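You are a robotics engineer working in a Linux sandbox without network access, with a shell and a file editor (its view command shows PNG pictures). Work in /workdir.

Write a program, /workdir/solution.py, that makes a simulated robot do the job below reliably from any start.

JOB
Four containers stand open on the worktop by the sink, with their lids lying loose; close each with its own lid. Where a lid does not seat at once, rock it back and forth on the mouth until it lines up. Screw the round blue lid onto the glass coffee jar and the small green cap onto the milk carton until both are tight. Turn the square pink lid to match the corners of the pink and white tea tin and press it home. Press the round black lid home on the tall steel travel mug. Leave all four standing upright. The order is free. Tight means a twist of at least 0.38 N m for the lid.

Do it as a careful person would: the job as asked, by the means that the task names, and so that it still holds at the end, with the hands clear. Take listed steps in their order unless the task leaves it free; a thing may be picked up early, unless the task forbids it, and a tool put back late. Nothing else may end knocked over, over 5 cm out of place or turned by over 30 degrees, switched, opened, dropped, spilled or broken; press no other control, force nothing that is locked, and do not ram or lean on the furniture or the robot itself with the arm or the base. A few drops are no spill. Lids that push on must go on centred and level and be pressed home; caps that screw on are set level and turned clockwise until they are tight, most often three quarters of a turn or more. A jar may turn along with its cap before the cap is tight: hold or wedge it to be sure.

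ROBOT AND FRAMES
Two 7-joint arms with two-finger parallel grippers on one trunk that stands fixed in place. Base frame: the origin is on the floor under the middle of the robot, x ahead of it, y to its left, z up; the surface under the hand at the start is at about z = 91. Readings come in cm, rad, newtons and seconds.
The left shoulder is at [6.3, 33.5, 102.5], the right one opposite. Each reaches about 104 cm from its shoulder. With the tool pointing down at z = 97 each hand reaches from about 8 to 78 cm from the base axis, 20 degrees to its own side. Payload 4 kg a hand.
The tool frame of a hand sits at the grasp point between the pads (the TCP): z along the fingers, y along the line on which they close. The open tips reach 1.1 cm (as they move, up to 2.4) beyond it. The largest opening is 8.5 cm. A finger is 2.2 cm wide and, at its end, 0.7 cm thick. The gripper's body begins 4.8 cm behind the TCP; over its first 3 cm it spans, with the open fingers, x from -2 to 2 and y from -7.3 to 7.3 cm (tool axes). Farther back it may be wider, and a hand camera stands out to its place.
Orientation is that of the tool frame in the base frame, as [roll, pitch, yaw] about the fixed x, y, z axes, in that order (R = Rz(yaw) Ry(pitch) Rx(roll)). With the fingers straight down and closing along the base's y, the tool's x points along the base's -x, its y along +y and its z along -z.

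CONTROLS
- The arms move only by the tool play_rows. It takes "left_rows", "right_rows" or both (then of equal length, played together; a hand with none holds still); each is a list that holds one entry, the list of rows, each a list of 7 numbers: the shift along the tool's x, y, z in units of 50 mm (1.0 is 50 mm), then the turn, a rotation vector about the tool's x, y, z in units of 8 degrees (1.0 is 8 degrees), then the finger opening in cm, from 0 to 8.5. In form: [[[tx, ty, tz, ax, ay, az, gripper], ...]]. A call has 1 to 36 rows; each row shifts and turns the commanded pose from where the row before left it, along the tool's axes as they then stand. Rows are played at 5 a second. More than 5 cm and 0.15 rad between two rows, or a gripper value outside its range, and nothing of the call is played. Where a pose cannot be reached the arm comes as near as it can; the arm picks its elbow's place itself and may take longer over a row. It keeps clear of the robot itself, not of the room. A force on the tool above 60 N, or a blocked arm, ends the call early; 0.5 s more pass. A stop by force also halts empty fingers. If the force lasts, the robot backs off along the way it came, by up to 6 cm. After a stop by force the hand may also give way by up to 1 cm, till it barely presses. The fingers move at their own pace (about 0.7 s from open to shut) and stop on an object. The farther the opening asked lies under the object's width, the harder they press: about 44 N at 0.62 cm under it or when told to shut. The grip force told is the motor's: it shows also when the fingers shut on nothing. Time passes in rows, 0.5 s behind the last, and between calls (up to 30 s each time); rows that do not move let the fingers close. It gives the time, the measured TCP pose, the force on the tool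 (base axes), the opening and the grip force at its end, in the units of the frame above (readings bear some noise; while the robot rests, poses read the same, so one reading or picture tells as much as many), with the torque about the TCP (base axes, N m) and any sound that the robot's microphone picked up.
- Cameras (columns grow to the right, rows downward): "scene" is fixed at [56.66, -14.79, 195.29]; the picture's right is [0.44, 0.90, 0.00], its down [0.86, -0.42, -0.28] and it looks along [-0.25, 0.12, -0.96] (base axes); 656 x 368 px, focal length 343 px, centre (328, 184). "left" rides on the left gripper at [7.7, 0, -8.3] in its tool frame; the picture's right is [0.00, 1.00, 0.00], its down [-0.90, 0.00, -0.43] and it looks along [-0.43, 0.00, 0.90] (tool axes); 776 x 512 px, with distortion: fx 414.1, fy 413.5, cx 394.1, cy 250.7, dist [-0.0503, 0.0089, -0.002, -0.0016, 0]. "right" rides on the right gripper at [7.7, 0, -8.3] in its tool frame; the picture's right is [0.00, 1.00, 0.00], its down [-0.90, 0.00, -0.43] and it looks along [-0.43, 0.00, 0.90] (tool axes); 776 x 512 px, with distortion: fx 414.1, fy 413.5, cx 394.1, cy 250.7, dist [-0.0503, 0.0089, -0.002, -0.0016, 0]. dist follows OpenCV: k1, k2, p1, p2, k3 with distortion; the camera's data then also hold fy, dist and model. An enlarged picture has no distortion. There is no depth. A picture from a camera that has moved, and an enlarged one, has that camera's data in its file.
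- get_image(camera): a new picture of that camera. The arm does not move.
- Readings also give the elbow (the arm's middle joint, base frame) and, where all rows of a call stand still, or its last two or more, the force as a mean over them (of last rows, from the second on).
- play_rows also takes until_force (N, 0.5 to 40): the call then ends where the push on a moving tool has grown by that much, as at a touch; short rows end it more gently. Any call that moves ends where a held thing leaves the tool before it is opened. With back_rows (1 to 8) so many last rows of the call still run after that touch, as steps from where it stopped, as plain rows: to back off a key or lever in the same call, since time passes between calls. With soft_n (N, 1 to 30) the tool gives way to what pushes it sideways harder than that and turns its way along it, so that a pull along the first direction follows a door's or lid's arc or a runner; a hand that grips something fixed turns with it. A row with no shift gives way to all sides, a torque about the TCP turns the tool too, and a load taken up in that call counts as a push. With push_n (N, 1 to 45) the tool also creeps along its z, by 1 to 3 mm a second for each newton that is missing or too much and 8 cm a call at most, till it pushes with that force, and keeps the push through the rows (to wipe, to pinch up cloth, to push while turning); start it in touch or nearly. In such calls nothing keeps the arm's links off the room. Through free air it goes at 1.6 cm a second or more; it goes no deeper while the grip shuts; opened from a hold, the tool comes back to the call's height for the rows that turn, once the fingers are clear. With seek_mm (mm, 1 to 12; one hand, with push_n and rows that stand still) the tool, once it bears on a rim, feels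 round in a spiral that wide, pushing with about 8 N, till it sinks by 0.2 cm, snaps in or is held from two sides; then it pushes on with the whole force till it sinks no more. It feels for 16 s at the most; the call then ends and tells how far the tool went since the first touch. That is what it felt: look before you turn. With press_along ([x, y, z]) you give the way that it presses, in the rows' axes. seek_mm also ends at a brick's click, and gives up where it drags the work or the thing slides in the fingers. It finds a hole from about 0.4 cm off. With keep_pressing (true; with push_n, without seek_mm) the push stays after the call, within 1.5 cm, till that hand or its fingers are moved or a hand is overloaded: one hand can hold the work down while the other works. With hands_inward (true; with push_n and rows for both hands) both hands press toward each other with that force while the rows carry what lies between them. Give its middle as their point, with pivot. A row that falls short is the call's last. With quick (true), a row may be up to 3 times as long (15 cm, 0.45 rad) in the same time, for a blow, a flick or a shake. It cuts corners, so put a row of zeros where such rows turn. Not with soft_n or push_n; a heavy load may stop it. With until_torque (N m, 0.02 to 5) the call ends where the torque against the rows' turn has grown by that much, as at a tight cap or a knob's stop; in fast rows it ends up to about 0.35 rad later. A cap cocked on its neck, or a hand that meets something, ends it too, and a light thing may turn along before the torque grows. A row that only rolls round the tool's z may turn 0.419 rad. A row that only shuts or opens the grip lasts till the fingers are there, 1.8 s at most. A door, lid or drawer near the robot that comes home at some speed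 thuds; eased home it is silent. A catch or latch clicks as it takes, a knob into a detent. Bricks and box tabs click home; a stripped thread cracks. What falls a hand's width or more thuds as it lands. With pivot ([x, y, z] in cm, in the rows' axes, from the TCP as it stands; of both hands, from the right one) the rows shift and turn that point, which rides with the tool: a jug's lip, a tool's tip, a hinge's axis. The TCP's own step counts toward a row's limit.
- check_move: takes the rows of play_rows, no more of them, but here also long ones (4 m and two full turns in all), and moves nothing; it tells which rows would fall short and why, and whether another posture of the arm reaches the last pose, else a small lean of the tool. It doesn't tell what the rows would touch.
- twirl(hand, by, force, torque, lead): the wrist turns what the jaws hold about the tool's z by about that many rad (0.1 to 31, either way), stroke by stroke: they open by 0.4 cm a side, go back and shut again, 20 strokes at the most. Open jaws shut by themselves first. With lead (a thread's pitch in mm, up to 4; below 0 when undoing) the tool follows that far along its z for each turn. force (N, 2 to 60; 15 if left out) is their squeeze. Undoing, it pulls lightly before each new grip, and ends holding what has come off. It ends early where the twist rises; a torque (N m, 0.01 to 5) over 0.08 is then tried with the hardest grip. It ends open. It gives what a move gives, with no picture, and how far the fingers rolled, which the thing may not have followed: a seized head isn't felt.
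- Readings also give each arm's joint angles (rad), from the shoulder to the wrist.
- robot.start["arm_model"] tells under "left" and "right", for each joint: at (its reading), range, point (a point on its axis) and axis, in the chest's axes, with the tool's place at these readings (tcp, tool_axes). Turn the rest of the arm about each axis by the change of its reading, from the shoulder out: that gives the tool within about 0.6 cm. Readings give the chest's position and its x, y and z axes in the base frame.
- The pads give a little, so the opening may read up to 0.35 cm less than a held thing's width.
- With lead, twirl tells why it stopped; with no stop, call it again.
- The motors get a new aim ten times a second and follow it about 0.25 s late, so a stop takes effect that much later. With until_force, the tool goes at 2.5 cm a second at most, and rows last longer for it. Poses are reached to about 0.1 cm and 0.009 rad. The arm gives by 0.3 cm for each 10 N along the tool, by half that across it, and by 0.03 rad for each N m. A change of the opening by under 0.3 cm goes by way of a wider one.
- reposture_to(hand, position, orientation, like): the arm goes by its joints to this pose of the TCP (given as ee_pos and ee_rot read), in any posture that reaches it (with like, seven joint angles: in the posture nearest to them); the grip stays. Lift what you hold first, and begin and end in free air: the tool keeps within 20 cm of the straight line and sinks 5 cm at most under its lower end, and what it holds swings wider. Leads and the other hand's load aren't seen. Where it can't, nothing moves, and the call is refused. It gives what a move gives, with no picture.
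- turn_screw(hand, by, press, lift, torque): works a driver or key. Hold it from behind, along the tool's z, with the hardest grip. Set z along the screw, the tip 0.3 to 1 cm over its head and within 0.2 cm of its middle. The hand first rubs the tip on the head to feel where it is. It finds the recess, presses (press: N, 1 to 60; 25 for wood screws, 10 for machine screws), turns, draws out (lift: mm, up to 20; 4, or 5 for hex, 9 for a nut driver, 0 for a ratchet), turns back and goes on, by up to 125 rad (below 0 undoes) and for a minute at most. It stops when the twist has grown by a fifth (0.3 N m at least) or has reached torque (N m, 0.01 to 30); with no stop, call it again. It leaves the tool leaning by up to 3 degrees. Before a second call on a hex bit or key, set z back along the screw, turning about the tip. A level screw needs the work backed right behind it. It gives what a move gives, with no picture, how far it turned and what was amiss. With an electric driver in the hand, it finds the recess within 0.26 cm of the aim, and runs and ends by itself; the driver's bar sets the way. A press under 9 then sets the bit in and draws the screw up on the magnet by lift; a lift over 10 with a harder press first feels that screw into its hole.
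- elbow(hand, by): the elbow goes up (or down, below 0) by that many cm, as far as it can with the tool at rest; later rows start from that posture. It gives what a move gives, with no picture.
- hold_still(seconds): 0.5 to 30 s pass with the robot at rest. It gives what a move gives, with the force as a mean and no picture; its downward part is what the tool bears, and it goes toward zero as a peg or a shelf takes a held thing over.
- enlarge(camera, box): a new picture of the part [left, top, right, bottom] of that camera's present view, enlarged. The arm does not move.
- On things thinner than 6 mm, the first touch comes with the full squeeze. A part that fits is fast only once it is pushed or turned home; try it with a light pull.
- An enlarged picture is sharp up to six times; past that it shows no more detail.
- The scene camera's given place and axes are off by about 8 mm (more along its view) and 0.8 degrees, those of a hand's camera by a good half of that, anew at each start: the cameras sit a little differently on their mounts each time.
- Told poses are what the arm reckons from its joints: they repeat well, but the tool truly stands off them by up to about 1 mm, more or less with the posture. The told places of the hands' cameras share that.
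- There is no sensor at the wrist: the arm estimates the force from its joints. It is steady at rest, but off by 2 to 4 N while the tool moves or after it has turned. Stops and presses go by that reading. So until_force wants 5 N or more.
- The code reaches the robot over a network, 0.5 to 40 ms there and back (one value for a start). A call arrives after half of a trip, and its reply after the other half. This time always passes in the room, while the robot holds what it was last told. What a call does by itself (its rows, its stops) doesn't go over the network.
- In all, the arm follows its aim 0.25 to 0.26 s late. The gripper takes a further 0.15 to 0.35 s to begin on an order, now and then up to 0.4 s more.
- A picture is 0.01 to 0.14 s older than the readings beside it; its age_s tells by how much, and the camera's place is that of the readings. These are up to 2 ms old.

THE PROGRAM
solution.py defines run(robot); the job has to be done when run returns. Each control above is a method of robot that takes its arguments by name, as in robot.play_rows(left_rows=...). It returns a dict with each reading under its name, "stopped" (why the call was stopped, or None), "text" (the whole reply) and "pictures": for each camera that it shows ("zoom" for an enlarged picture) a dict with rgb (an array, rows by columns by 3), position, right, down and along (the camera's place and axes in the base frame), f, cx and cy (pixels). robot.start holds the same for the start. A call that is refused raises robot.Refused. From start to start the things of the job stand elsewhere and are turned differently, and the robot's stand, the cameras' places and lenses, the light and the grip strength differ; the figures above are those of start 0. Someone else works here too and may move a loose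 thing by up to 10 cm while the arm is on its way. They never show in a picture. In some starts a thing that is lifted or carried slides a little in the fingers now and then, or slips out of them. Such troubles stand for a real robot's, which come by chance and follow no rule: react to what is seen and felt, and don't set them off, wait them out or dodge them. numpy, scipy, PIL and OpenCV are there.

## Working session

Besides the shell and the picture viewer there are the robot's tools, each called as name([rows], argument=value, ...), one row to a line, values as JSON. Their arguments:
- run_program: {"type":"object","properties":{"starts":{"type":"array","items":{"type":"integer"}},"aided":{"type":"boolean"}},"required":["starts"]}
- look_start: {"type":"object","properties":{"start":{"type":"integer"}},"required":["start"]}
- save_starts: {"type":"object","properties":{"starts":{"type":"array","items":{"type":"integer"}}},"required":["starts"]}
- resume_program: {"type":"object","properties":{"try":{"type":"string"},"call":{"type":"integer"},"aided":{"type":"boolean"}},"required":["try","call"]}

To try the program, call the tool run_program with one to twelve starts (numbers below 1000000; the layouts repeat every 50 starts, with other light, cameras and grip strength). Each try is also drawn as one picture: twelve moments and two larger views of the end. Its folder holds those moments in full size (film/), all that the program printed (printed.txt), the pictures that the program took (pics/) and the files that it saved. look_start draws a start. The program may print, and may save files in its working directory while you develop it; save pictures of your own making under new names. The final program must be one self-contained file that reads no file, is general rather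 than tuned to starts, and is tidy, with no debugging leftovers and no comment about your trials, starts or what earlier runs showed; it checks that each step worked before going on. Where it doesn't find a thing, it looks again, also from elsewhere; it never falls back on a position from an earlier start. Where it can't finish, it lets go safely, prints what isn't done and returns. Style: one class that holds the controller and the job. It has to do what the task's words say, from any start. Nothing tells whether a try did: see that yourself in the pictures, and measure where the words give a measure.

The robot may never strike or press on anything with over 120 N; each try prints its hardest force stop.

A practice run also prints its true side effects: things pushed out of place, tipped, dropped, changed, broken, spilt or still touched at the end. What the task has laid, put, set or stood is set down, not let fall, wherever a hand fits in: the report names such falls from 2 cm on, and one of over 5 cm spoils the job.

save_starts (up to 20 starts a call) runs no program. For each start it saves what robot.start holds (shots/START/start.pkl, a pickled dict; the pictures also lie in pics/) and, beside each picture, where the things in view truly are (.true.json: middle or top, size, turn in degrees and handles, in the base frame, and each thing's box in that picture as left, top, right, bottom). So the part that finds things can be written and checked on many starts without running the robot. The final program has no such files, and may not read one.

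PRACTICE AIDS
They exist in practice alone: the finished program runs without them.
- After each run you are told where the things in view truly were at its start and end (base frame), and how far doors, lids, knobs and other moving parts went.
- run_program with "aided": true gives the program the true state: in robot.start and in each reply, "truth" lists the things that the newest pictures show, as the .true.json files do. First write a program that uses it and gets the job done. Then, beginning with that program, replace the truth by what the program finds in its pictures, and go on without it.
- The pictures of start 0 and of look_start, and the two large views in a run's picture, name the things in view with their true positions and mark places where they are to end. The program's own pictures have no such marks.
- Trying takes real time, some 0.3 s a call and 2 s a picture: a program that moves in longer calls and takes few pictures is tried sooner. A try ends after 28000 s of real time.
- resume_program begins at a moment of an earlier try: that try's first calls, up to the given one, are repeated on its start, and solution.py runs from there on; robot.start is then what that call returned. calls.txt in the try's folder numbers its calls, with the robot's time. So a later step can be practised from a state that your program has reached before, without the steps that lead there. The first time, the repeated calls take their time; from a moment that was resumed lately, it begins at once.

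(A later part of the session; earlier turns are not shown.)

```bash
cd /workdir && cat src/c_see.py
```

```text
# ---------------------------------------------------------------- pictures

def worktop_colour(pictures):
    """The colour of the pale surfaces that fill most of these pictures."""
    pixels = np.concatenate([picture['rgb'][:320:4, ::4].reshape(-1, 3) for picture in pictures]).astype(np.float32)
    low, high = np.percentile(pixels.sum(1), [35, 80])
    return np.maximum(np.median(pixels[(pixels.sum(1) >= low) & (pixels.sum(1) <= high)], axis=0), 10)


def view_of(picture, position, axes, white):
    """A picture without distortion, scaled so that the worktop is about 1, with its camera's frame."""
    lens = np.array([[picture['f'], 0, picture['cx']], [0, picture.get('fy', picture['f']), picture['cy']], [0, 0, 1]])
    rgb = cv2.undistort(np.asarray(picture['rgb'], np.float32), lens, np.asarray(picture.get('dist', np.zeros(5))))
    rgb /= white
    rgb /= max(np.percentile(rgb[::4, ::4, 1], 70), 0.2)
    clear = np.pad(np.ones(np.subtract(rgb.shape[:2], 6), np.float32), 3)
    return SimpleNamespace(rgb=rgb, lens=lens, position=position, axes=axes, clear=clear)


def reframed(view, origin, axes):
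    """A view as seen from a frame in which its present frame has this origin and these axes."""
    return SimpleNamespace(rgb=view.rgb, lens=view.lens, position=origin + axes @ view.position,
                           axes=axes @ view.axes, clear=view.clear)


def project(view, points):
    local = (points - view.position) @ view.axes @ view.lens.T
    return local[..., :2] / np.maximum(local[..., 2:], 1e-3)


def cover(view, points):
    """Mark the part of a view that lies behind the hull of these points as not seen."""
    if ((points - view.position) @ view.axes[:, 2]).min() > 1:
        cv2.fillConvexPoly(view.clear, cv2.convexHull(project(view, points).astype(np.int32)), 0)


def finger_blocks(opening):
    """Corners of the blocks that hold the fingers and their links, in the tool's axes."""
    half, tip = opening / 2, tip_reach(opening)
    blocks = [choices([-1.2, 1.2], [half - 0.1, half + 0.9], [tip + 0.1, tip - 4]),
              choices([-1.0, 1.0], [half, half + 1.5], [tip - 0.5, tip - 4]),
              choices([-2.1, 2.1], [max(half - 1.5, 0), half + 3.3], [tip - 4, tip - 8])]
    return [block.T * [1, side, 1] for block in blocks for side in (1, -1)]


def tint(rgb, name):
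    """How far a colour stands out from the worktop's in the named way; linear, so that edges stay in place."""
    return rgb @ np.array(TINTS[name], np.float32)


def coloured(rgb, name):
    """From 0 to 1, how surely each pixel has the named colour."""
    red, green, blue = np.moveaxis(rgb / (rgb.max(-1, keepdims=True) + 0.05), -1, 0)
    excess = {'black': lambda: 0.4 * (0.75 - rgb.max(-1)) - 0.5 * np.maximum(green - red - 0.1, 0),
              'blue': lambda: np.minimum(blue - red - 0.15, blue - green),
              'green': lambda: green - np.maximum(red, blue) - 0.1,
              'pink': lambda: np.minimum(red - green - 0.08, blue - green + 0.08),
              'brown': lambda: np.minimum(red - blue - 0.03, 0.8 - rgb.max(-1)),
              'yellow': lambda: np.minimum(red, green) - blue - 0.35,
              'lime': lambda: np.minimum(green - blue - 0.08, 0.25 - 2 * abs(green - red - 0.12))}[name]()
    return np.clip(excess / 0.1, 0, 1)


def overhead(view, height, origin, shape):
    """A view as it maps onto a level grid at this height (rows along x), and where it is clear."""
    grid = np.c_[[0, CELL, 0], [CELL, 0, 0], np.r_[origin, height] - view.position]
    blur = 0.35 * CELL * view.lens[0, 0] / max(view.position[2] - height, 15)
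    warp = dict(M=view.lens @ view.axes.T @ grid, dsize=shape[::-1], flags=cv2.INTER_LINEAR | cv2.WARP_INVERSE_MAP)
    rows, columns = np.indices(shape, np.float32)
    ahead = warp['M'][2, 0] * columns + warp['M'][2, 1] * rows + warp['M'][2, 2] > 5
    away = np.stack([grid[0, 2] + CELL * rows, grid[1, 2] + CELL * columns], -1)
    steep = np.linalg.norm(away, axis=-1) < -2.2 * grid[2, 2]
    clear = cv2.erode(cv2.warpPerspective(view.clear, **warp), np.ones((3, 3))) * (ahead & steep)
    return cv2.warpPerspective(cv2.GaussianBlur(view.rgb, (0, 0), blur), **warp), clear, away


def find(views, name, foot_z, low, high, taken=()):
    """Search between two corners for a thing by its outlines and colour: its likeliest place and a score up to 1.

    Spots near the places `taken` by other things are left out.
    """
    origin, look = np.subtract(low, 6), LOOKS[name]
    shape = tuple(int(cells) for cells in (np.subtract(high, low) + 12) / CELL + 1)
    yaws = np.arange(0, PERIOD.get(name, 1), 6)
    scores = np.zeros((len(yaws), *shape))
    for colour, half_x, half_y, corner, far_z, near_z in look.outlines:
        field, seen = np.zeros((*shape, 2), np.float32), np.zeros(shape, np.float32)
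        for view, (side, height) in itertools.product(views, [(1, far_z), (-1, near_z)]):
            rgb, clear, away = overhead(view, foot_z + height, origin, shape)
            image = cv2.GaussianBlur(tint(rgb, colour), (0, 0), 0.7)
            outward = -np.stack(np.gradient(image), -1)
            outward /= np.sqrt((outward ** 2).sum(-1, keepdims=True) + 0.03 ** 2)
            if colour == 'line':
                across, along = outward[..., 0], outward[..., 1]
                field += np.stack([across ** 2 - along ** 2, 2 * across * along], -1) * clear[..., None] / 2
            else:
                field += outward * (clear * (side * (outward * away).sum(-1) > 0))[..., None]
            seen += clear / 2
        points, normals = (pair @ [1, 1j] for pair in outline(half_x, half_y, corner, 160))
        for score, turn in zip(scores, np.exp(1j * np.radians(yaws))):
            cells = np.round(points * turn / CELL) + 24 + 24j
            facing = (normals * turn) ** (2 if colour == 'line' else 1)
            kernels = np.zeros((49, 49, 3), np.float32)
            np.add.at(kernels, (cells.real.astype(int), cells.imag.astype(int)),
                      np.c_[facing.real, facing.imag, np.ones(160)] / 160)
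            match = sum(cv2.filter2D(field[..., k], -1, kernels[..., k]) for k in (0, 1))
            score += match / np.maximum(cv2.filter2D(seen, -1, kernels[..., 2]), min(0.7 * len(views), 1.2))
    colour, radius, height = look.patch
    maps = [overhead(view, foot_z + height, origin, shape) for view in views]
    size = (2 * int(radius / CELL) + 1,) * 2
    share = (cv2.blur(sum(coloured(rgb, colour) * clear for rgb, clear, _ in maps), size)
             / (cv2.blur(sum(clear for _, clear, _ in maps), size) + 0.01))
    scores *= np.clip(share / 0.35, 0, 1) / len(look.outlines)
    spots = np.moveaxis(np.indices(shape), 0, -1) * CELL + origin
    scores *= ((spots >= low) & (spots <= high)).all(-1)
    for place, distance in taken:
        scores *= np.linalg.norm(spots - place[:2], axis=-1) > distance
    best = np.unravel_index(scores.argmax(), scores.shape)
    return np.r_[spots[best[1:]], foot_z, yaws[best[0]]], scores[best]


def spots_of(places, name):
    """For each of these other things, its place and how near the named thing can come to it."""
    return [(place, BULK[other][1] + BULK[name][1] - 1) for other, place in places.items()]


def find_corner(views):
    """The x of the worktop's back edge and the y of its left edge."""
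    origin, shape = np.array([20.0, -30.0]), (340, 340)
    steps, seen = np.zeros((2, *shape)), np.zeros(shape)
    for view in views:
        rgb, clear, _ = overhead(view, TABLE_Z, origin, shape)
        slope = np.array(np.gradient(cv2.GaussianBlur(tint(rgb, 'black'), (0, 0), 0.7)))
        along = np.array([cv2.blur(slope[0], (25, 1)), cv2.blur(slope[1], (1, 25))])
        steps += np.minimum([abs(along[0]) / 0.02, along[1] / 0.05], 1) * clear
        seen += clear
    back = steps[0].sum(1) / (seen.sum(1) + 100)
    left = steps[1].sum(0) / (seen.sum(0) + 100)
    return origin + CELL * np.array([180 + back[180:].argmax(), 160 + left[160:].argmax()])


def sample(image, pixels):
    return map_coordinates(image, [pixels[..., 1], pixels[..., 0]], order=1, mode='nearest')


def leftward(view, points, tangents):
    """Unit steps in the picture to the left of these edges."""
    along = project(view, points + 0.01 * tangents) - project(view, points)
    return along[:, ::-1] * [1, -1] / (np.linalg.norm(along, axis=1, keepdims=True) + 1e-9)


def best_shift(view, field, points, tangents, shifts):
    """The shift that lays most of these edges on steps of `field`, with its higher side on their left."""
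    left, pixels = 2 * leftward(view, points, tangents), project(view, points + shifts[:, None])
    soft = cv2.GaussianBlur(field, (0, 0), 1.5)
    steps = np.tanh((sample(soft, pixels + left) - sample(soft, pixels - left)) / 0.25)
    return shifts[(steps * sample(view.clear, pixels)).sum(1).argmax()]


def fit_edges(view, field, edges, position, axes, give, reaches):
    """Move a rigid model until its edges lie on those of the picture.

    `edges(position, axes)` gives points and tangents in the model's frame; `field` is higher on the
    left of a tangent. `give` is how far each of the six freedoms is likely to be off.
    Gives the new position and axes, and the share of the edges that was found.
    """
    def frame(change):
        return position + change[:3], Rotation.from_rotvec(change[3:], degrees=True).as_matrix() @ axes

    def pixels(change, points):
        origin, turn = frame(change)
        return project(view, origin + points @ turn.T)

    change = np.zeros(6)
    for reach in reaches:
        origin, turn = frame(change)
        points, tangents = edges(origin, turn)
        start, left = pixels(change, points), leftward(view, origin + points @ turn.T, tangents @ turn.T)
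        along = left[:, ::-1] * [-1, 1]
        steps = np.arange(-reach - 3, reach + 3.01, 0.125)
        lines = start[:, None] + left[:, None] * steps[:, None]
        profiles = np.mean([sample(field, lines + aside * along[:, None]) for aside in (-1.5, 0, 1.5)], 0)
        slopes = 8 * gaussian_filter1d(profiles, 8, order=1, axis=1)
        peaks = (slopes >= np.roll(slopes, 1, 1)) & (slopes >= np.roll(slopes, -1, 1)) & (abs(steps) <= reach)
        merit = peaks * slopes * np.exp(-0.7 * (steps / reach) ** 2)
        found = start + left * steps[merit.argmax(1), None]
        seen = sample(view.clear, found) > 0.99
        weight = np.clip(merit.max(1) / 0.03 - 0.2, 0, 1) * seen

        def misses(change):
            return ((pixels(change, points) - found) * left).sum(1)

        def residuals(change):
            miss = misses(change)
            return np.r_[weight * miss / np.sqrt(1 + (miss / (0.3 * reach)) ** 2), change / give]

        change = least_squares(residuals, change, x_scale=give, max_nfev=25).x
    return *frame(change), np.sum((weight > 0.2) & (abs(misses(change)) < 1.3)) / max(seen.sum(), 0.6 * len(seen))


def ring(half_x, half_y, corner, height, count=80):
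    """Points round a level rounded rectangle, and their counterclockwise tangents."""
    points, normals = outline(half_x, half_y, corner, count)
    return np.c_[points, np.full(count, height)], np.c_[-normals[:, 1], normals[:, 0], np.zeros(count)]


def hull_points(name, place):
    """Points round the foot and the top of a thing at a place."""
    *size, height = BULK[name]
    return place[:3] + np.vstack([ring(*size, level)[0] for level in (0, height)]) @ level_axes(place[3]).T


def silhouette(view, lid, position, axes):
    """Points and tangents, in a lid's own frame, along the outline that it shows in a view."""
    points = np.vstack([ring(edge[0], *edge, 96)[0] for edge in PROFILES[lid]])
    pixels = project(view, position + points @ axes.T).astype(np.float32)
    hull = cv2.convexHull(pixels, clockwise=True, returnPoints=False)[:, 0]
    hull = np.r_[hull, hull[0]]
    along = np.r_[0, np.cumsum(np.linalg.norm(np.diff(pixels[hull], axis=0), axis=1))]
    part, index = np.modf(np.interp((np.arange(140) + 0.5) * along[-1] / 140, along, np.arange(len(hull))))
    tangents = np.diff(points[hull], axis=0)[index.astype(int)]
    return points[hull[index.astype(int)]] + part[:, None] * tangents, tangents


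def rim_edges(container):
    """Points and tangents round a container's mouth, in its own frame."""
    rings = [(ring(*edge), sign) for *edge, sign in RIMS[container][1]]
    return np.vstack([edge[0] for edge, _ in rings]), np.vstack([edge[1] * sign for edge, sign in rings])


def fit_place(view, name, place, free_height=False, colour=None):
    """Measure a lid or a mouth that is within 1 cm of a place: its exact place, and the share of its edges found."""
    def edges(position, axes):
        return rim_edges(name) if name in RIMS else silhouette(view, name, position, axes)

    field, fits = tint(view.rgb, colour or (RIMS[name][0] if name in RIMS else name)), []
    shifts = choices(np.arange(-1, 1.01, 0.08), np.arange(-1, 1.01, 0.08),
                     np.arange(-1.2, 0.7, 0.3) if free_height else [0]).T
    give = np.array([1, 1, 1 if free_height else 0.001, 0.01, 0.01, 10 if name in PERIOD else 0.01])
    for yaw in place[3] + np.array([0, -7, 7] if name in PERIOD else [0]):
        axes = level_axes(yaw)
        points, tangents = edges(place[:3], axes)
        start = place[:3] + best_shift(view, field, place[:3] + points @ axes.T, tangents @ axes.T, shifts)
        position, axes, share = fit_edges(view, field, edges, start, axes, give, (4, 3, 2))
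        fits.append((np.r_[position, np.degrees(np.arctan2(axes[1, 0], axes[0, 0]))], share))
    return max(fits, key=lambda fit: fit[1])


def capped(views, mouth):
    """Whether the carton's white spout is covered by the green cap."""
    pixels = [project(view, mouth[:3] + ring(1, 1, 1, 0)[0]) for view in views]
    return sum((sample(view.clear, at) * (sample(coloured(view.rgb, 'green'), at) - 0.5)).sum()
               for view, at in zip(views, pixels)) > 0


def upside_down(view, lid, place):
    return False


def pad_edges(opening):
    """Points and tangents on the edges of both finger pads, dark on the left as the hand's camera sees them."""
    inner, tip = opening / 2, tip_reach(opening)
    lines = [((-1.1, inner, tip - 0.5), (-1.1, inner, tip - 3.5), 14), ((0.7, inner, tip), (-0.7, inner, tip), 8),
             ((0.9, inner + 0.6, tip - 0.07), (0.9, inner + 0.15, tip - 0.07), 4),
             ((1.1, inner + 0.156, tip - 3.5), (1.1, inner + 0.156, tip - 0.5), 8),
             ((1.1, inner + 0.673, tip - 1.4), (1.1, inner + 0.673, tip - 3.5), 8),
             ((1.1, inner + 0.6, tip - 3.75), (1.1, inner + 0.25, tip - 3.75), 3)]
    points = np.vstack([np.linspace(*line) for line in lines])
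    tangents = np.vstack([np.tile(np.subtract(end, start), (count, 1)) for start, end, count in lines])
    return np.vstack([points, points * [1, -1, 1]]), np.vstack([tangents, tangents * [-1, 1, -1]])


def fit_mount(pictures, opening):
    """The true place and axes of a hand's camera in the tool frame, from how it sees the open fingers."""
    told, axes = np.array([7.7, 0, -8.3]), np.array([[0, -0.9028, -0.43], [1, 0, 0], [0, -0.43, 0.9028]])
    views = [view_of(picture, np.zeros(3), axes, worktop_colour(pictures)) for picture in pictures]
    field = np.mean([tint(view.rgb, 'black') for view in views], 0)
    points, tangents = pad_edges(opening)
    points = points - told
    shift = best_shift(views[0], -0.2 * np.log(0.1 - field), points, tangents, choices(*[np.arange(-1.7, 1.71, 0.1)] * 3).T)
    shift, turn, share = fit_edges(views[0], field, lambda *_: (points, tangents), shift, np.eye(3),
                                   np.full(6, 5.0), (5, 3, 2, 2))
    return told - turn.T @ shift, turn.T @ axes, share
```

```bash
cd /workdir && cat src/d_move.py src/e_plan.py
```

```text
class LidCloser:
    """The controller of both arms and the job that they do. A step that goes wrong raises RuntimeError."""

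    def __init__(self, robot):
        self.robot, self.now = robot, robot.start
        self.arms = {hand: SimpleNamespace(chest=np.array(self.now['chest position']),
                                           **{key: np.array(value) for key, value in model.items()})
                     for hand, model in self.now['arm_model'].items() if hand in SIDES}
        self.heading = {hand: -180 * side * np.sign(self.joints(hand)[6]) for hand, side in SIDES.items()}
        self.opening = dict.fromkeys(SIDES, WIDE)
        self.way_back = {}
        self.mounts, self.whites, self.places, self.corner = {}, {}, {}, None
        self.load, self.snapped = None, False
        self.fallen, self.seated, self.closed = set(), set(), set()
        self.turned, self.carton_yaw, self.alarms = dict.fromkeys(SCREWED, 0), None, []
        self.variety, self.random = 0.0, np.random.default_rng(0)

    # ------------------------------------------------------------ moving

    def pose(self, hand):
        axes = Rotation.from_euler('xyz', self.now[hand + '_ee_rot']).as_matrix()
        return pose_of(self.now[hand + '_ee_pos'], axes, self.heading[hand])

    def joints(self, hand):
        return np.array(self.now[hand + '_joint angles'])

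    def width(self, hand):
        return self.now[hand + '_gripper_width']

    def rows(self, hand, poses):
        """The rows that lead a hand from where it is through these poses."""
        path = np.vstack([self.pose(hand), poses])
        axes = tool_axes(path)
        shifts = np.einsum('nij,ni->nj', axes[:-1], np.diff(path[:, :3], axis=0))
        turns = Rotation.from_matrix(axes[:-1].transpose(0, 2, 1) @ axes[1:]).as_rotvec(degrees=True)
        return np.c_[shifts / 5, turns / 8, np.full(len(shifts), self.opening[hand])]

    def play(self, hand, poses, **options):
        """Lead a hand through poses, one a row. Tells whether a touch or twist that was asked for ended it."""
        rows = self.rows(hand, poses)
        if 'push_n' in options:
            options['press_along'] = (-tool_axes(self.pose(hand))[2]).tolist()
        for part in np.array_split(np.arange(len(rows)), 1 + (len(rows) - 1) // 36):
            self.now = self.robot.play_rows(**{hand + '_rows': [rows[part].tolist()]}, **options)
            self.heading[hand] = poses[part, 3].mean()
            self.snapped |= 'snap' in self.now['text'].partition('heard')[2]
            self.check_load()
            why = self.now['stopped']
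            if why and 'asked' in why:
                return True
            short = (abs(self.pose(hand) - poses[part[-1]]) > [1, 1, 3, 4, 4, 4]).any()
            if why or (short and 'out of reach' in self.now['text']):
                raise RuntimeError(why or f'a pose is out of reach of the {hand} hand')
        return False

    def loaded(self, hand):
        return self.load is not None and self.load.hand == hand

    def check_load(self):
        if self.load and self.width(self.load.hand) < 2 * BULK[self.load.lid][0] - 0.5:
            self.fallen.add(self.load.lid)
            self.load = None
            raise RuntimeError('it slipped out of the fingers')

    def move(self, hand, goal, pace=1.0, **options):
        start = self.pose(hand)
        change = goal - start
        turn = np.linalg.norm(change[3:]) * np.sqrt(1 + np.sin(np.radians(max(abs(start[5]), abs(goal[5])))))
        rows = max(np.linalg.norm(change[:3]) / 4.6, turn / 7.5) / pace
        return self.play(hand, start + np.outer(eased(rows), change), **options)

    def feel_to(self, hand, goal):
        """Go slowly to a pose; nothing is to be touched on the way."""
        if self.move(hand, goal, until_force=12):
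            raise RuntimeError(f'the {hand} hand touched something on its way')

    def settle(self, hand, goal):
        """Go slowly and exactly to a pose."""
        self.feel_to(hand, goal)
        for _ in range(3):
            miss = goal - self.pose(hand)
            off = abs(miss) > [0.04, 0.04, 0.08, 0.6, 0.6, 0.6]
            if not off.any():
                break
            if np.linalg.norm(miss[:3]) > 1:
                raise RuntimeError(f'the {hand} hand falls short of its aim')
            self.play(hand, self.pose(hand)[None] + 0.6 * miss * off)

    def stay(self, hand, rows, **options):
        self.play(hand, np.tile(self.pose(hand), (rows, 1)), **options)

    def swing(self, hand, centre, by, pace=1.0, **options):
        """Turn a hand clockwise about the upright line through `centre`."""
        parts = eased(abs(by) / 7.5 / pace)
        return self.play(hand, swung(np.tile(self.pose(hand), (len(parts), 1)), centre, by * parts), **options)

    def fingers(self, hand, opening):
        if opening != self.opening[hand]:
            self.opening[hand] = opening
            self.stay(hand, 2)

    def grip(self, hand, name, width):
        """Shut the fingers on a thing of this width."""
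        self.fingers(hand, width - 1.2)
        if abs(self.width(hand) - width) > 0.45:
            self.fingers(hand, WIDE)
            raise RuntimeError(f'the fingers have no proper hold of the {TITLES[name]}')

    def approach(self, hand, pose):
        """Come down to a pose from above, after a glance at what stands below."""
        self.move(hand, aloft(pose), pace=0.7 if self.load else 1.0)
        if pose[2] < TRAVEL_Z:
            self.glance(hand)
            self.feel_to(hand, pose)

    def withdraw(self, hand):
        """Take a hand back the way it came, and park it. It lets go of anything but a lid that it carries."""
        if not self.loaded(hand) and self.opening[hand] < self.width(hand) - 0.3:
            self.fingers(hand, min(WIDE, self.width(hand) + 2.6))
        if hand in self.way_back:
            self.move(hand, self.way_back.pop(hand), pace=0.4)
        if self.pose(hand)[2] < TRAVEL_Z - 1:
            self.move(hand, aloft(self.pose(hand)), pace=0.6)
        if not self.loaded(hand):
            self.opening[hand] = WIDE
        if abs(self.pose(hand) - PARKED[hand]).max() > 1:
            self.move(hand, PARKED[hand])
        if abs(self.joints(hand) - PARKED_JOINTS).max() > 0.4:
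            angles = Rotation.from_matrix(tool_axes(PARKED[hand])).as_euler('xyz')
            with contextlib.suppress(self.robot.Refused):
                self.now = self.robot.reposture_to(hand=hand, position=PARKED[hand][:3].tolist(),
                                                   orientation=angles.tolist(), like=PARKED_JOINTS)

    def twist(self, hand, centre):
        """What the resting hand feels of a twist about the upright line through `centre`, in N m."""
        self.now = self.robot.hold_still(seconds=0.6)
        lever = (self.pose(hand)[:3] - centre[:3]) / 100
        return self.now[hand + '_wrist_torque'][2] + np.cross(lever, self.now[hand + '_force'])[2]

    # ------------------------------------------------------------ planning

    def boxes(self, names):
        """The named things as boxes."""
        boxes = []
        for name in names:
            x, y, z, yaw = self.places[name]
            half_x, half_y, corner, height = BULK[name]
            boxes.append((x, y, yaw, half_x, half_y, corner, z, z + height))
            if name == 'soap':
                boxes.append((x - 3.7, y, 0, 3.8, 0.8, 0.5, z + 17, z + 20))
        return boxes

    def fixtures(self):
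        """The two walls, the tap and the robot's own posts, as boxes."""
        back, left = self.corner
        return [(back + 49, 0, 0, 50, 200, 0, 0, 300), (0, left + 105, 0, 200, 50, 0, 0, 300),
                (back - 13, left - 93, 0, 14, 6, 2, 0, 135), (-6, 0, 0, 4, 4, 4, 0, 200),
                (6, 33, 0, 7, 7, 7, 0, 108), (6, -33, 0, 7, 7, 7, 0, 108)]

    def arm_balls(self, hand, joints=None, opening=WIDE):
        """A whole arm as balls, where it is now or at the given joint readings."""
        joints = self.joints(hand) if joints is None else joints
        tcp, axes, points, _ = arm_frames(self.arms[hand], joints[None])
        return np.concatenate([carried(np.vstack(hand_balls(opening)), tcp, axes), link_balls(points)], 1)[0]

    def rehearse(self, hand, stages, start=None):
        """Follow many variants of a motion on the arm model.

        Gives the cost of each (infinite where it is out of reach or touches something) and the joint
        readings at the end of each stage. `start` is a stack of poses with their joint readings.
        """
        arm, count = self.arms[hand], max(len(np.atleast_2d(leg.pose)) for leg in stages)
        pose, joints = start or (self.pose(hand), self.joints(hand))
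        pose, joints = pose + np.zeros((count, 6)), joints + np.zeros((count, 7))
        other = self.arm_balls(OTHER[hand])
        room, slack, travel, ends = np.full(count, 9.0), np.ones(count), np.zeros(count), []
        live = np.arange(count)
        for leg in stages:
            goal = leg.pose + np.zeros((count, 6))
            pads, body = hand_balls(leg.opening)
            near = self.boxes(name for name in self.places if name in leg.near)
            far = self.boxes(name for name in self.places if name not in leg.near) + self.fixtures()
            low = min(pose[:, 2].min(), goal[:, 2].min()) < TRAVEL_Z
            steps = 1 + int((abs(goal - pose)[live] / ([2.5 if low else 5] * 3 + [12] * 3)).max(initial=0))
            for part in np.arange(1, steps + 1) / steps:
                if not len(live):
                    break
                change = (goal - pose)[live] * part
                now = pose[live] + change if leg.about is None else swung(pose[live], leg.about, -change[:, 3])
                axes = tool_axes(now)
                moved, miss, points = follow(arm, joints[live], now[:, :3], axes)
                travel[live] += np.linalg.norm(moved - joints[live], axis=1)
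                joints[live] = moved
                tips = carried(pads, now[:, :3], axes)
                rest = np.concatenate([carried(body, now[:, :3], axes), link_balls(points)], 1)
                if leg.load:
                    foot = shifted(now, (leg.load[1] + np.zeros((count, 3)))[live]) * [1, 1, 1, 1, 0, 0]
                    load = carried(lid_balls(leg.load[0]), foot[:, :3], tool_axes(foot) * [1, -1, -1])
                    tips = np.concatenate([tips, load], 1)
                whole = np.concatenate([tips, rest], 1)
                room[live] = np.min([room[live], box_gap(whole, far), ball_gap(whole, other) - 0.5,
                                     2 * ((rest[..., 2] - rest[..., 3]).min(1) - TABLE_Z - 0.3)], 0)
                free = np.minimum(moved - arm.range[:, 0] - [0, 0, 0, 0.2, 0, 0, 0], arm.range[:, 1] - moved)
                slack[live] = np.minimum(slack[live], free.min(1))
                live = live[(miss < 0.3) & (room[live] > 0.3) & (slack[live] > 0.03) & (box_gap(rest, near) > 0)]
            pose = goal
            ends.append(joints.copy())
        cost = np.full(count, np.inf)
        cost[live] = 5 * np.exp(-room[live] / 1.2) + 3 * np.exp(-slack[live] / 0.15) + 0.05 * travel[live]
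        return cost + self.variety * self.random.random(count), ends

    def plan_set(self, lid):
        """Ways to pick a lid up and set it on its container, the best first."""
        place, ways = self.places[lid], []
        headings = place[3] % 90 + np.arange(-270, 181, 90) if lid == 'pink' else np.arange(-180, 181, 15)
        lean, heading = choices([0, 12, 22, 32, 42, 52], headings)
        grip = posed(place, heading, lean, grip_point(lid, lean))
        before, opening = short_of(grip), loose(lid)
        for hand in SIDES:
            cost, ends = self.rehearse(hand, [
                stage(aloft(before), WIDE), stage(before, WIDE), stage(grip, opening, [lid]),
                stage(aloft(grip), opening, [lid])])
            best = [min(np.flatnonzero(lean == value), key=cost.__getitem__) for value in np.unique(lean)]
            best = np.array([index for index in best if np.isfinite(cost[index])])
            if len(best):
                for way in self.plan_put(hand, lid, grip_point(lid, lean[best]), aloft(grip[best]), ends[-1][best]):
                    index = best[way.index]
                    ways.append(SimpleNamespace(hand=hand, heading=heading[index], lean=lean[index], put=way,
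                                                cost=way.cost + cost[index] + (lean[index] / 40) ** 2))
        return sorted(ways, key=lambda way: way.cost)

    def plan_put(self, hand, lid, feet, poses, joints):
        """Ways to bring a lid onto its container, from several poses that hold it by the tool points `feet`."""
        container = CONTAINER_OF[lid]
        mouth, opening = self.mouth(container), loose(lid)
        headings = mouth[3] % 90 + np.arange(-270, 181, 90) if lid == 'pink' else np.arange(-150, 151, 15)
        index, heading, distance = choices(range(len(poses)), headings, [20, 25, 31])
        index = index.astype(int)
        lean, load, near = poses[index, 4], (lid, feet[index]), [lid, container]
        look = posed(mouth, heading, lean, sight_point(distance))
        hover = raised(posed(mouth, heading, lean, feet[index]), 1.5)
        seat = raised(hover, -1.5 - HOME[lid])
        turned = swung(seat, mouth, FIRST_TURN * (lid == 'green'))
        cost, _ = self.rehearse(hand, [
            stage(aloft(look), opening, [lid], load), stage(look, opening, [lid], load),
            stage(hover, opening, near, load), stage(seat, opening, near, load),
            stage(turned, opening, near, about=mouth), stage(aloft(turned), opening, near)],
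            (poses[index], joints[index]))
        cost += 0.06 * (distance - 20) + np.where(look[:, 2] > hover[:, 2] + 0.5, 0, np.inf)
        return ranked(cost, index=index, heading=heading, distance=distance)

    def plan_down(self):
        """Ways to set the held lid down on a free part of the worktop, the best first."""
        lid, (back, left) = self.load.lid, self.corner
        x, y, heading = choices(back - np.arange(32, 53, 5), left - np.arange(11, 56, 4), np.arange(-90, 91, 45))
        pose = posed([x, y, TABLE_Z], heading, self.holding_at(np.zeros(4))[4], self.load.foot)
        cost, _ = self.rehearse(self.load.hand, [stage(goal, loose(lid), load=(lid, self.load.foot))
                                                 for goal in (aloft(pose), pose)])
        place = np.c_[x, y, np.full(len(x), TABLE_Z), heading]
        room = box_gap(place[:, None] * [1, 1, 1, 0], self.boxes(self.places))
        return ranked(cost + 8 * np.exp(-room / 5), pose=pose, place=place)

    def plan_handover(self):
        """Ways for the free hand to take the held lid from its other side, the best first."""
        giver, lid = self.load.hand, self.load.lid
        side, lean = SIDES[giver], self.holding_at(np.zeros(4))[4]
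        x, y, z, turn, bank = choices([38, 48, 58], [-8, 0, 8], [124, 134], [-25, 0, 25], [-65, -45, -25, 25, 45, 65])
        foot = self.load.foot + BULK[lid][3] * self.load.axes[:, 2]
        give = posed([x, y, z], turn - 90 * side, 90 + lean, foot, bank)
        take = posed([x, y, z], turn + 90 * side, 90, grip_point(lid, 0), 90 * np.sign(bank) - bank)
        cost = (self.rehearse(giver, [stage(give, WIDE), stage(shifted(give, [0, 0, -7]), WIDE)])[0]
                + self.rehearse(OTHER[giver], [stage(shifted(take, [0, 0, -8]), WIDE), stage(take, WIDE)])[0])
        return ranked(cost, give=give, take=take)

    def hold_poses(self, container, side, roll, lean, height):
        """The poses that lead a hand to a container from the direction `side`: over it, before it and round it."""
        place = self.places[container]
        side = side + (place[3] if container == 'carton' else 0)
        short = 2.9 if container == 'carton' else np.maximum(0.072 * (73 - abs(lean)), 0)
        spots = [place[0] + 1j * place[1] - np.exp(1j * np.radians(side)) * (short + back) for back in (3, 3, 0)]
        return [posed([spot.real, spot.imag, TABLE_Z + rise], side + roll, lean, np.zeros(3))
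                for spot, rise in zip(spots, (BULK[container][3] + 5, height, height))]

    def plan_hold(self, hand, lid, turns):
        """Ways to hold a container with this hand that leave room for one of the other hand's `turns`."""
        container = CONTAINER_OF[lid]
        if container == 'jar':
            sides = np.arange(-140, 141, 10)
            holds = np.c_[choices(sides, [0], [56, 64, 73, 80, 87], [7, 10]),
                          choices(sides, [180, -180], [-56, -68], [10])]
        else:
            sides = np.array([-180, 0]) - self.places[container][3] // 180 * 180
            holds = np.c_[choices(sides, [0], [62, 75, 88], [7.5, 10, 13, 16]),
                          choices(sides, [180, -180], [-48, -60, -75], [10, 13, 16])]
        poses, (_, _, lean, height) = self.hold_poses(container, *holds), holds
        cost, ends = self.rehearse(hand, [stage(pose, WIDE, [container, lid]) for pose in (aloft(poses[0]), *poses)])
        cost += 0.03 * height + 1.0 * (lean < 0) + 0.1 * np.maximum(73 - abs(lean), 0) * (container == 'jar')
        swept, turn_cost = np.array([turn.swept for turn in turns]), np.array([turn.cost for turn in turns])
        ways = ranked(cost, hold=holds.T, joints=ends[-1])[:60]
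        for way in ways:
            room = ball_gap(swept, self.arm_balls(hand, way.joints))
            costs = turn_cost + np.where(room > 1, 9 * np.exp(-room / 1.4), np.inf)
            way.hand, way.turn, way.cost = hand, turns[costs.argmin()], way.cost + costs.min()
        return [way for way in ways if np.isfinite(way.cost)]

    def plan_tighten(self, lid):
        """Ways to hold a container and turn its lid, the best first. The carton may have to `spin` for them."""
        place, ways = self.places[CONTAINER_OF[lid]], []
        yaw = place[3]
        for hand in SIDES:
            turns = self.plan_turn(OTHER[hand], lid)
            for spin in range(0, 180 if lid == 'green' else 1, 15) if turns else ():
                place[3] = yaw - spin
                for way in self.plan_hold(hand, lid, turns):
                    way.spin, way.cost = spin, way.cost + 2.0 * (spin > 0) + spin / 120
                    ways.append(way)
            place[3] = yaw
        return sorted(ways, key=lambda way: way.cost)

    def plan_turn(self, hand, lid):
        """Ways to grip a lid that sits on its container and swing it clockwise, the best first."""
        place, opening, near = self.places[lid], loose(lid), [lid, CONTAINER_OF[lid]]
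        lean, middle, swing = choices([0, 15, 28, 40, 52, 64, 76], np.arange(-135, 136, 15), [120, 75, 40])
        grip = posed(place, middle + swing / 2, lean, grip_point(lid, lean))
        before = short_of(grip)
        cost, ends = self.rehearse(hand, [
            stage(aloft(before), WIDE), stage(before, WIDE), stage(grip, opening, near),
            *[stage(swung(grip, place, swing * part), opening, near, about=place) for part in (0.25, 0.5, 0.75, 1)]])
        cost += (lean / 55) ** 2 + 60 / swing
        swept = []
        for joints in ends:
            tcp, axes, points, _ = arm_frames(self.arms[hand], joints)
            swept += [carried(np.vstack(hand_balls(opening)), tcp, axes), link_balls(points)]
        return ranked(cost, hand=[hand] * len(cost), heading=grip[:, 3], lean=lean, swing=swing,
                      swept=np.concatenate(swept, 1))

    def mouth(self, container):
        return self.places[container] + [0, 0, BULK[container][3], 0]

    def grip_pose(self, lid, heading, lean):
        place = self.places[lid]
        square = wrapped(place[3] - heading, PERIOD[lid]) if lid in PERIOD else 0
        return posed(place, heading + square, lean, grip_point(lid, lean))

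    def holding_at(self, place):
        """The pose that holds the load level at a place."""
        axes = level_axes(place[3]) @ self.load.axes.T
        return pose_of(place[:3] - axes @ self.load.foot, axes, place[3])
```

```bash
cd /workdir && cat src/f_look.py; cat dev.py use.sh sm.sh
```

```text
    # ------------------------------------------------------------ looking

    def shoot(self, hand):
        """A picture by a resting hand's camera, with that hand's pose and opening."""
        self.now = self.robot.hold_still(seconds=0.5)
        self.check_load()
        return self.robot.get_image(camera=hand)['pictures'][hand], self.pose(hand), self.width(hand)

    def view(self, hand, picture, pose, width):
        """A hand's picture as a view without its fingers and its load, which is measured on the way."""
        view = view_of(picture, *self.mounts[hand], self.whites[hand])
        if self.loaded(hand):
            self.measure_load(view)
            cover(view, self.load.foot + hull_points(self.load.lid, np.zeros(4)) @ self.load.axes.T)
        for block in finger_blocks(width):
            cover(view, block)
        return reframed(view, pose[:3], tool_axes(pose))

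    def look(self, hand):
        return self.view(hand, *self.shoot(hand))

    def measure_load(self, view):
        """See whether the held lid has slid, from a view in the tool's frame.

        The cap looks black in the hand's shadow, and it is too small for its distance to be told.
        """
        load, small = self.load, self.load.lid == 'green'
        slide, share = fit_place(reframed(view, -load.foot @ load.axes, load.axes.T), load.lid, np.zeros(4),
                                 free_height=not small, colour='black' if small else None)
        if share > 0.5:
            slide = slide[:3] * [1, 0, 1]
            load.foot = load.foot + load.axes @ slide * (1 if np.linalg.norm(slide) > 0.22 else 0.3)

    def showing(self, lid):
        """Which of a seated lid and its container is plain to see from above."""
        return 'carton' if lid == 'green' else lid

    def note(self, name, place):
        """Keep a thing's new place. A seated lid and its container go together."""
        yaw = self.places.get(name, place)[3]
        self.places[name] = np.r_[place[:3], yaw + wrapped(place[3] - yaw, 180)]
        for lid in self.seated:
            if name in (lid, CONTAINER_OF[lid]):
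                self.places[lid][:2] = self.places[CONTAINER_OF[lid]][:2] = place[:2]

    def survey(self):
        """Look over the worktop with both hands; from other places too, if something is missing."""
        views = []
        for aside in (0, 1):
            for hand, side in SIDES.items():
                shots = []
                for pose in LOOKOUTS[hand] + aside * np.array([-3, 9 * side, -3, -10 * side, 8, 0]):
                    self.move(hand, pose)
                    shots.append(self.shoot(hand))
                self.withdraw(hand)
                if hand not in self.mounts:
                    pictures, _, widths = zip(*shots)
                    self.whites[hand] = worktop_colour(pictures)
                    self.mounts[hand] = fit_mount(pictures, np.mean(widths))[:2]
                views += [self.view(hand, *shot) for shot in shots]
            if self.corner is None:
                self.corner = find_corner(views)
            if self.identify(views):
                break

    def identify(self, views):
        """Find the things in a survey's views, the plainest first. Tells whether all were found."""
        def search(name, levels, least):
            place, score = max((find(views, name, level, self.corner - [64, 66], self.corner - 2, spots_of(found, name))
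                                for level in levels), key=lambda hit: hit[1])
            if score > least:
                found[name] = place
                self.note(name, place)
            return score > least

        found = {}
        hits = [search(name, [TABLE_Z], LIKELY) for name in ('carton', 'soap', 'bottle')]
        for lid in ('black', 'pink', 'blue'):
            if lid in self.seated and search(lid, [self.places[lid][2]], SURE):
                continue
            if lid not in self.closed:
                self.seated.discard(lid)
            hits.append(lid not in self.closed and search(CONTAINER_OF[lid], [TABLE_Z], LIKELY))
        if 'carton' in found and capped(views, self.mouth('carton')):
            self.places['green'] = self.mouth('carton') - [0, 0, HOME['green'], 0]
            self.seated.add('green')
        elif 'carton' in found and 'green' not in self.closed:
            self.seated.discard('green')
        views = copy.deepcopy(views)
        for view, name in itertools.product(views, {*found, *(CONTAINER_OF[lid] for lid in self.seated)}):
            cover(view, hull_points(name, self.places[name]))
        for lid in CONTAINER_OF:
            if lid not in found and lid not in self.seated and not (self.load and self.load.lid == lid):
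                hits.append(search(lid, [TABLE_Z], SURE) or search(lid, TABLE_Z + np.arange(0, 21, 1.5), LIKELY))
        return all(hits)

    def search_near(self, view, name, reach):
        """The likeliest place of a thing within `reach` of where it was, and its score."""
        known = self.places[name]
        others = {other: place for other, place in self.places.items() if np.linalg.norm((place - known)[:2]) > 2}
        return find([view], name, known[2], known[:2] - reach, known[:2] + reach, spots_of(others, name))

    def glance(self, hand):
        """Make sure that nothing shows in a hand's view where it was not before."""
        view = self.look(hand)
        for lid, container in CONTAINER_OF.items():
            for name in ({self.showing(lid)} if lid in self.seated else {lid, container}) & set(self.places):
                place, score = self.search_near(view, name, 11)
                whole = sample(view.clear, project(view, place[:3] + ring(*BULK[name])[0])).mean() > 0.9
                if (whole and np.linalg.norm((place - self.places[name])[:2]) > 1.5 and self.alarms.count(name) < 2
                        and score > max(SURE, self.search_near(view, name, 0.7)[1] + 0.25)
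                        and fit_place(view, name, place)[1] > 0.5):
                    self.alarms.append(name)
                    raise RuntimeError(f'the {TITLES[name]} has been moved')

    def locate(self, view, name):
        """Measure a thing from close by."""
        known = self.places[name]
        perched = name in CONTAINER_OF and name not in self.seated and known[2] > TABLE_Z + 0.5
        place, share = fit_place(view, name, known, perched)
        if share < SURE:
            place, share = max((place, share), fit_place(view, name, self.search_near(view, name, 2)[0], perched),
                               key=lambda fit: fit[1])
        if share < GOOD_FIT:
            raise RuntimeError(f'the {TITLES[name]} is not where it was')
        self.note(name, place)
"""Development wrapper: logs every call, keeps pictures with the truth."""
import sys,pickle,time,traceback,inspect
from core import *
from lib import things as _things
np.set_printoptions(precision=2,suppress=True,linewidth=200)
def things(truth):
    T=_things(truth)
    for t in truth:
        if t['name']=='washing-up liquid': T['soap']=t
        if t['name']=='water bottle': T['bottle']=t
    return T
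def where(): return '/'.join(f.function for f in inspect.stack(0)[::-1] if f.filename.endswith('core.py') and f.function not in('run','play','stay'))
class Spy:
    def __init__(s,r):
        s.r=r; s.start=r.start; s.T=things(r.start.get('truth',[])); s.n=0; s.fresh=set(s.T); s.hand='left'
    def __getattr__(s,name):
        f=getattr(s.r,name)
        if name=='Refused': return f
        def g(**k):
            L=f(**k); s.n+=1
            T=things(L.get('truth') or []); ch=''
            for n,t in T.items():
                o=s.T.get(n)
                if not o or np.abs(np.subtract(o['centre'],t['centre'])).max()>.05 or abs(o['yaw']-t['yaw'])>0.5 or o['tilt']!=t['tilt']: ch+=f" {n}{t['centre']}y{t['yaw']:.0f}t{t['tilt']}z{t['foot_top_z'][0]}"
            s.T.update(T); s.fresh=set(T)
            if name=='play_rows': s.hand='left' if 'left_rows' in k else 'right'
            s.hand=h=k.get('hand',s.hand)
            if name=='reposture_to': print('JOINTS',L[h+'_joint angles'])
            if h+'_ee_pos' in L:
                ex=[l[:170].replace('the commanded pose is now the measured one','') for l in L['text'].split('\n') if not l.startswith(('left_','right_','chest','time','truth','left joints','right joints','head pan'))]
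                p=pose_of(L[h+'_ee_pos'],Rotation.from_euler('xyz',L[h+'_ee_rot']).as_matrix(),0)
                print(s.n,L['time'],where(),h[0],p,'F',L[h+'_force'],'T',L[h+'_wrist_torque'],'w',L[h+'_gripper_width'],ch,ex or '')
            else: print(s.n,name,where(),ch)
            return L
        return g
def place_of(n,t): return np.array([*t['centre'][:2],91. if t['foot_top_z'][0]<91.06 else (sum(t['foot_top_z'])+t['centre'][2])/3-BULK[n][3]/2,t['yaw']])
class Logged(LidCloser):
    def __init__(s,robot):
        verbose(); sys.stdout=open('log.txt','w',buffering=1); s.file=open('shots.pkl','wb'); super().__init__(Spy(robot))
    def shoot(s,hand):
        shot=super().shoot(hand)
        pickle.dump(dict(n=s.robot.n,cam=hand,tag=where(),shot=shot,T=dict(s.robot.T),fresh=s.robot.fresh,load=s.load and dict(vars(s.load)),places={k:v.copy() for k,v in s.places.items()},now={k:v for k,v in s.now.items() if k.startswith(('left','right'))}),s.file); s.file.flush()
        return shot
    def plan_tighten(s,lid):
        w=super().plan_tighten(lid)
        if w: print('PLAN',w[0].hand,w[0].hold,w[0].turn.heading,w[0].turn.lean,w[0].turn.swing,'spin',w[0].spin,round(w[0].cost,1))
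        return w
    def note(s,n,place):
        super().note(n,place)
        if n in s.robot.T:
            e=place-place_of(n,s.robot.T[n]); e[3]=wrapped(e[3],PERIOD.get(n,1e-6)); w=where().split('/')[-1]
            if w!='search' or abs(e[:3]).max()>0.7: print('NOTE',w,n,place,'err',e)
    def measure_load(s,view):
        super().measure_load(view)
        p=s.pose(s.load.hand); f=(place_of(s.load.lid,s.robot.T[s.load.lid])[:3]-p[:3])@tool_axes(p)
        if 'survey' not in where(): print('LOAD',s.load.lid,s.load.foot,'err',s.load.foot-f)
    def depth(s):
        d=super().depth(); print('DEPTH',s.load.lid,round(d,2)); return d
    def twist(s,h,c):
        t=super().twist(h,c); print('TWIST',round(t,2),{k:round(v) for k,v in s.turned.items()}); return t
    def go(s):
        t=time.time()
        try: s.run()
        except Exception: traceback.print_exc(file=sys.stdout); print('EXC',sys.exc_info()[1],file=sys.__stdout__)
        T=s.robot.T
        print('END closed',s.closed,'real',round(time.time()-t),'robot',s.now['time'],{n:T[n]['foot_top_z'][0] for n in CONTAINER_OF if n in T})
import core
_fp=core.fit_place
def fp(v,n,p,*a,**k):
    r=_fp(v,n,p,*a,**k); print('HELD' if k else 'FIT',n,round(r[1],2),r[0]); return r
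def verbose(): core.fit_place=fp
class Flip(Logged):
    def run(s):
        for hand, side in SIDES.items():
            s.move(hand, np.array([32, 36 * side, 122, 0.55 * s.heading[hand], 0, 0])); s.withdraw(hand)
        s.regroup()
        for lid in ('blue','green','black','pink'):
            try:
                s.pick(lid); s.turn_over()
                for k in range(2):
                    s.variety=3*k; w=s.plan_set(lid)[0]; s.variety=0
                    s.locate(s.reach_for(w.hand,lid,w.heading,w.lean),lid); s.withdraw(w.hand)
            except RuntimeError as e: print('Trouble',lid,e); s.regroup()
        s.regroup()
#!/bin/bash
cd /workdir; printf "import sys\nsys.path.insert(0,'/workdir')\nimport dev\ndef run(robot): dev.$1(robot).go()\n" > solution.py
#!/bin/bash
# summary of runs
for d in /workdir/runs/$1*; do echo "== $(basename $d)"; grep -h "^Trouble\|^While\|^Not done\|^END\|Error\|^PLAN" $d/log.txt | cut -c1-230;  grep -h "heard\|leant\|out of reach" $d/log.txt | grep -v "heard: snap'" | sed 's/ [lr] \[.* w [0-9.]*//' | cut -c1-260 | head -${2:-6}; grep -h "^TWIST" $d/log.txt | awk 'NR%2{a=$2;next}{printf "%.2f(%d) ",a-$2,$NF}'; echo; done
```

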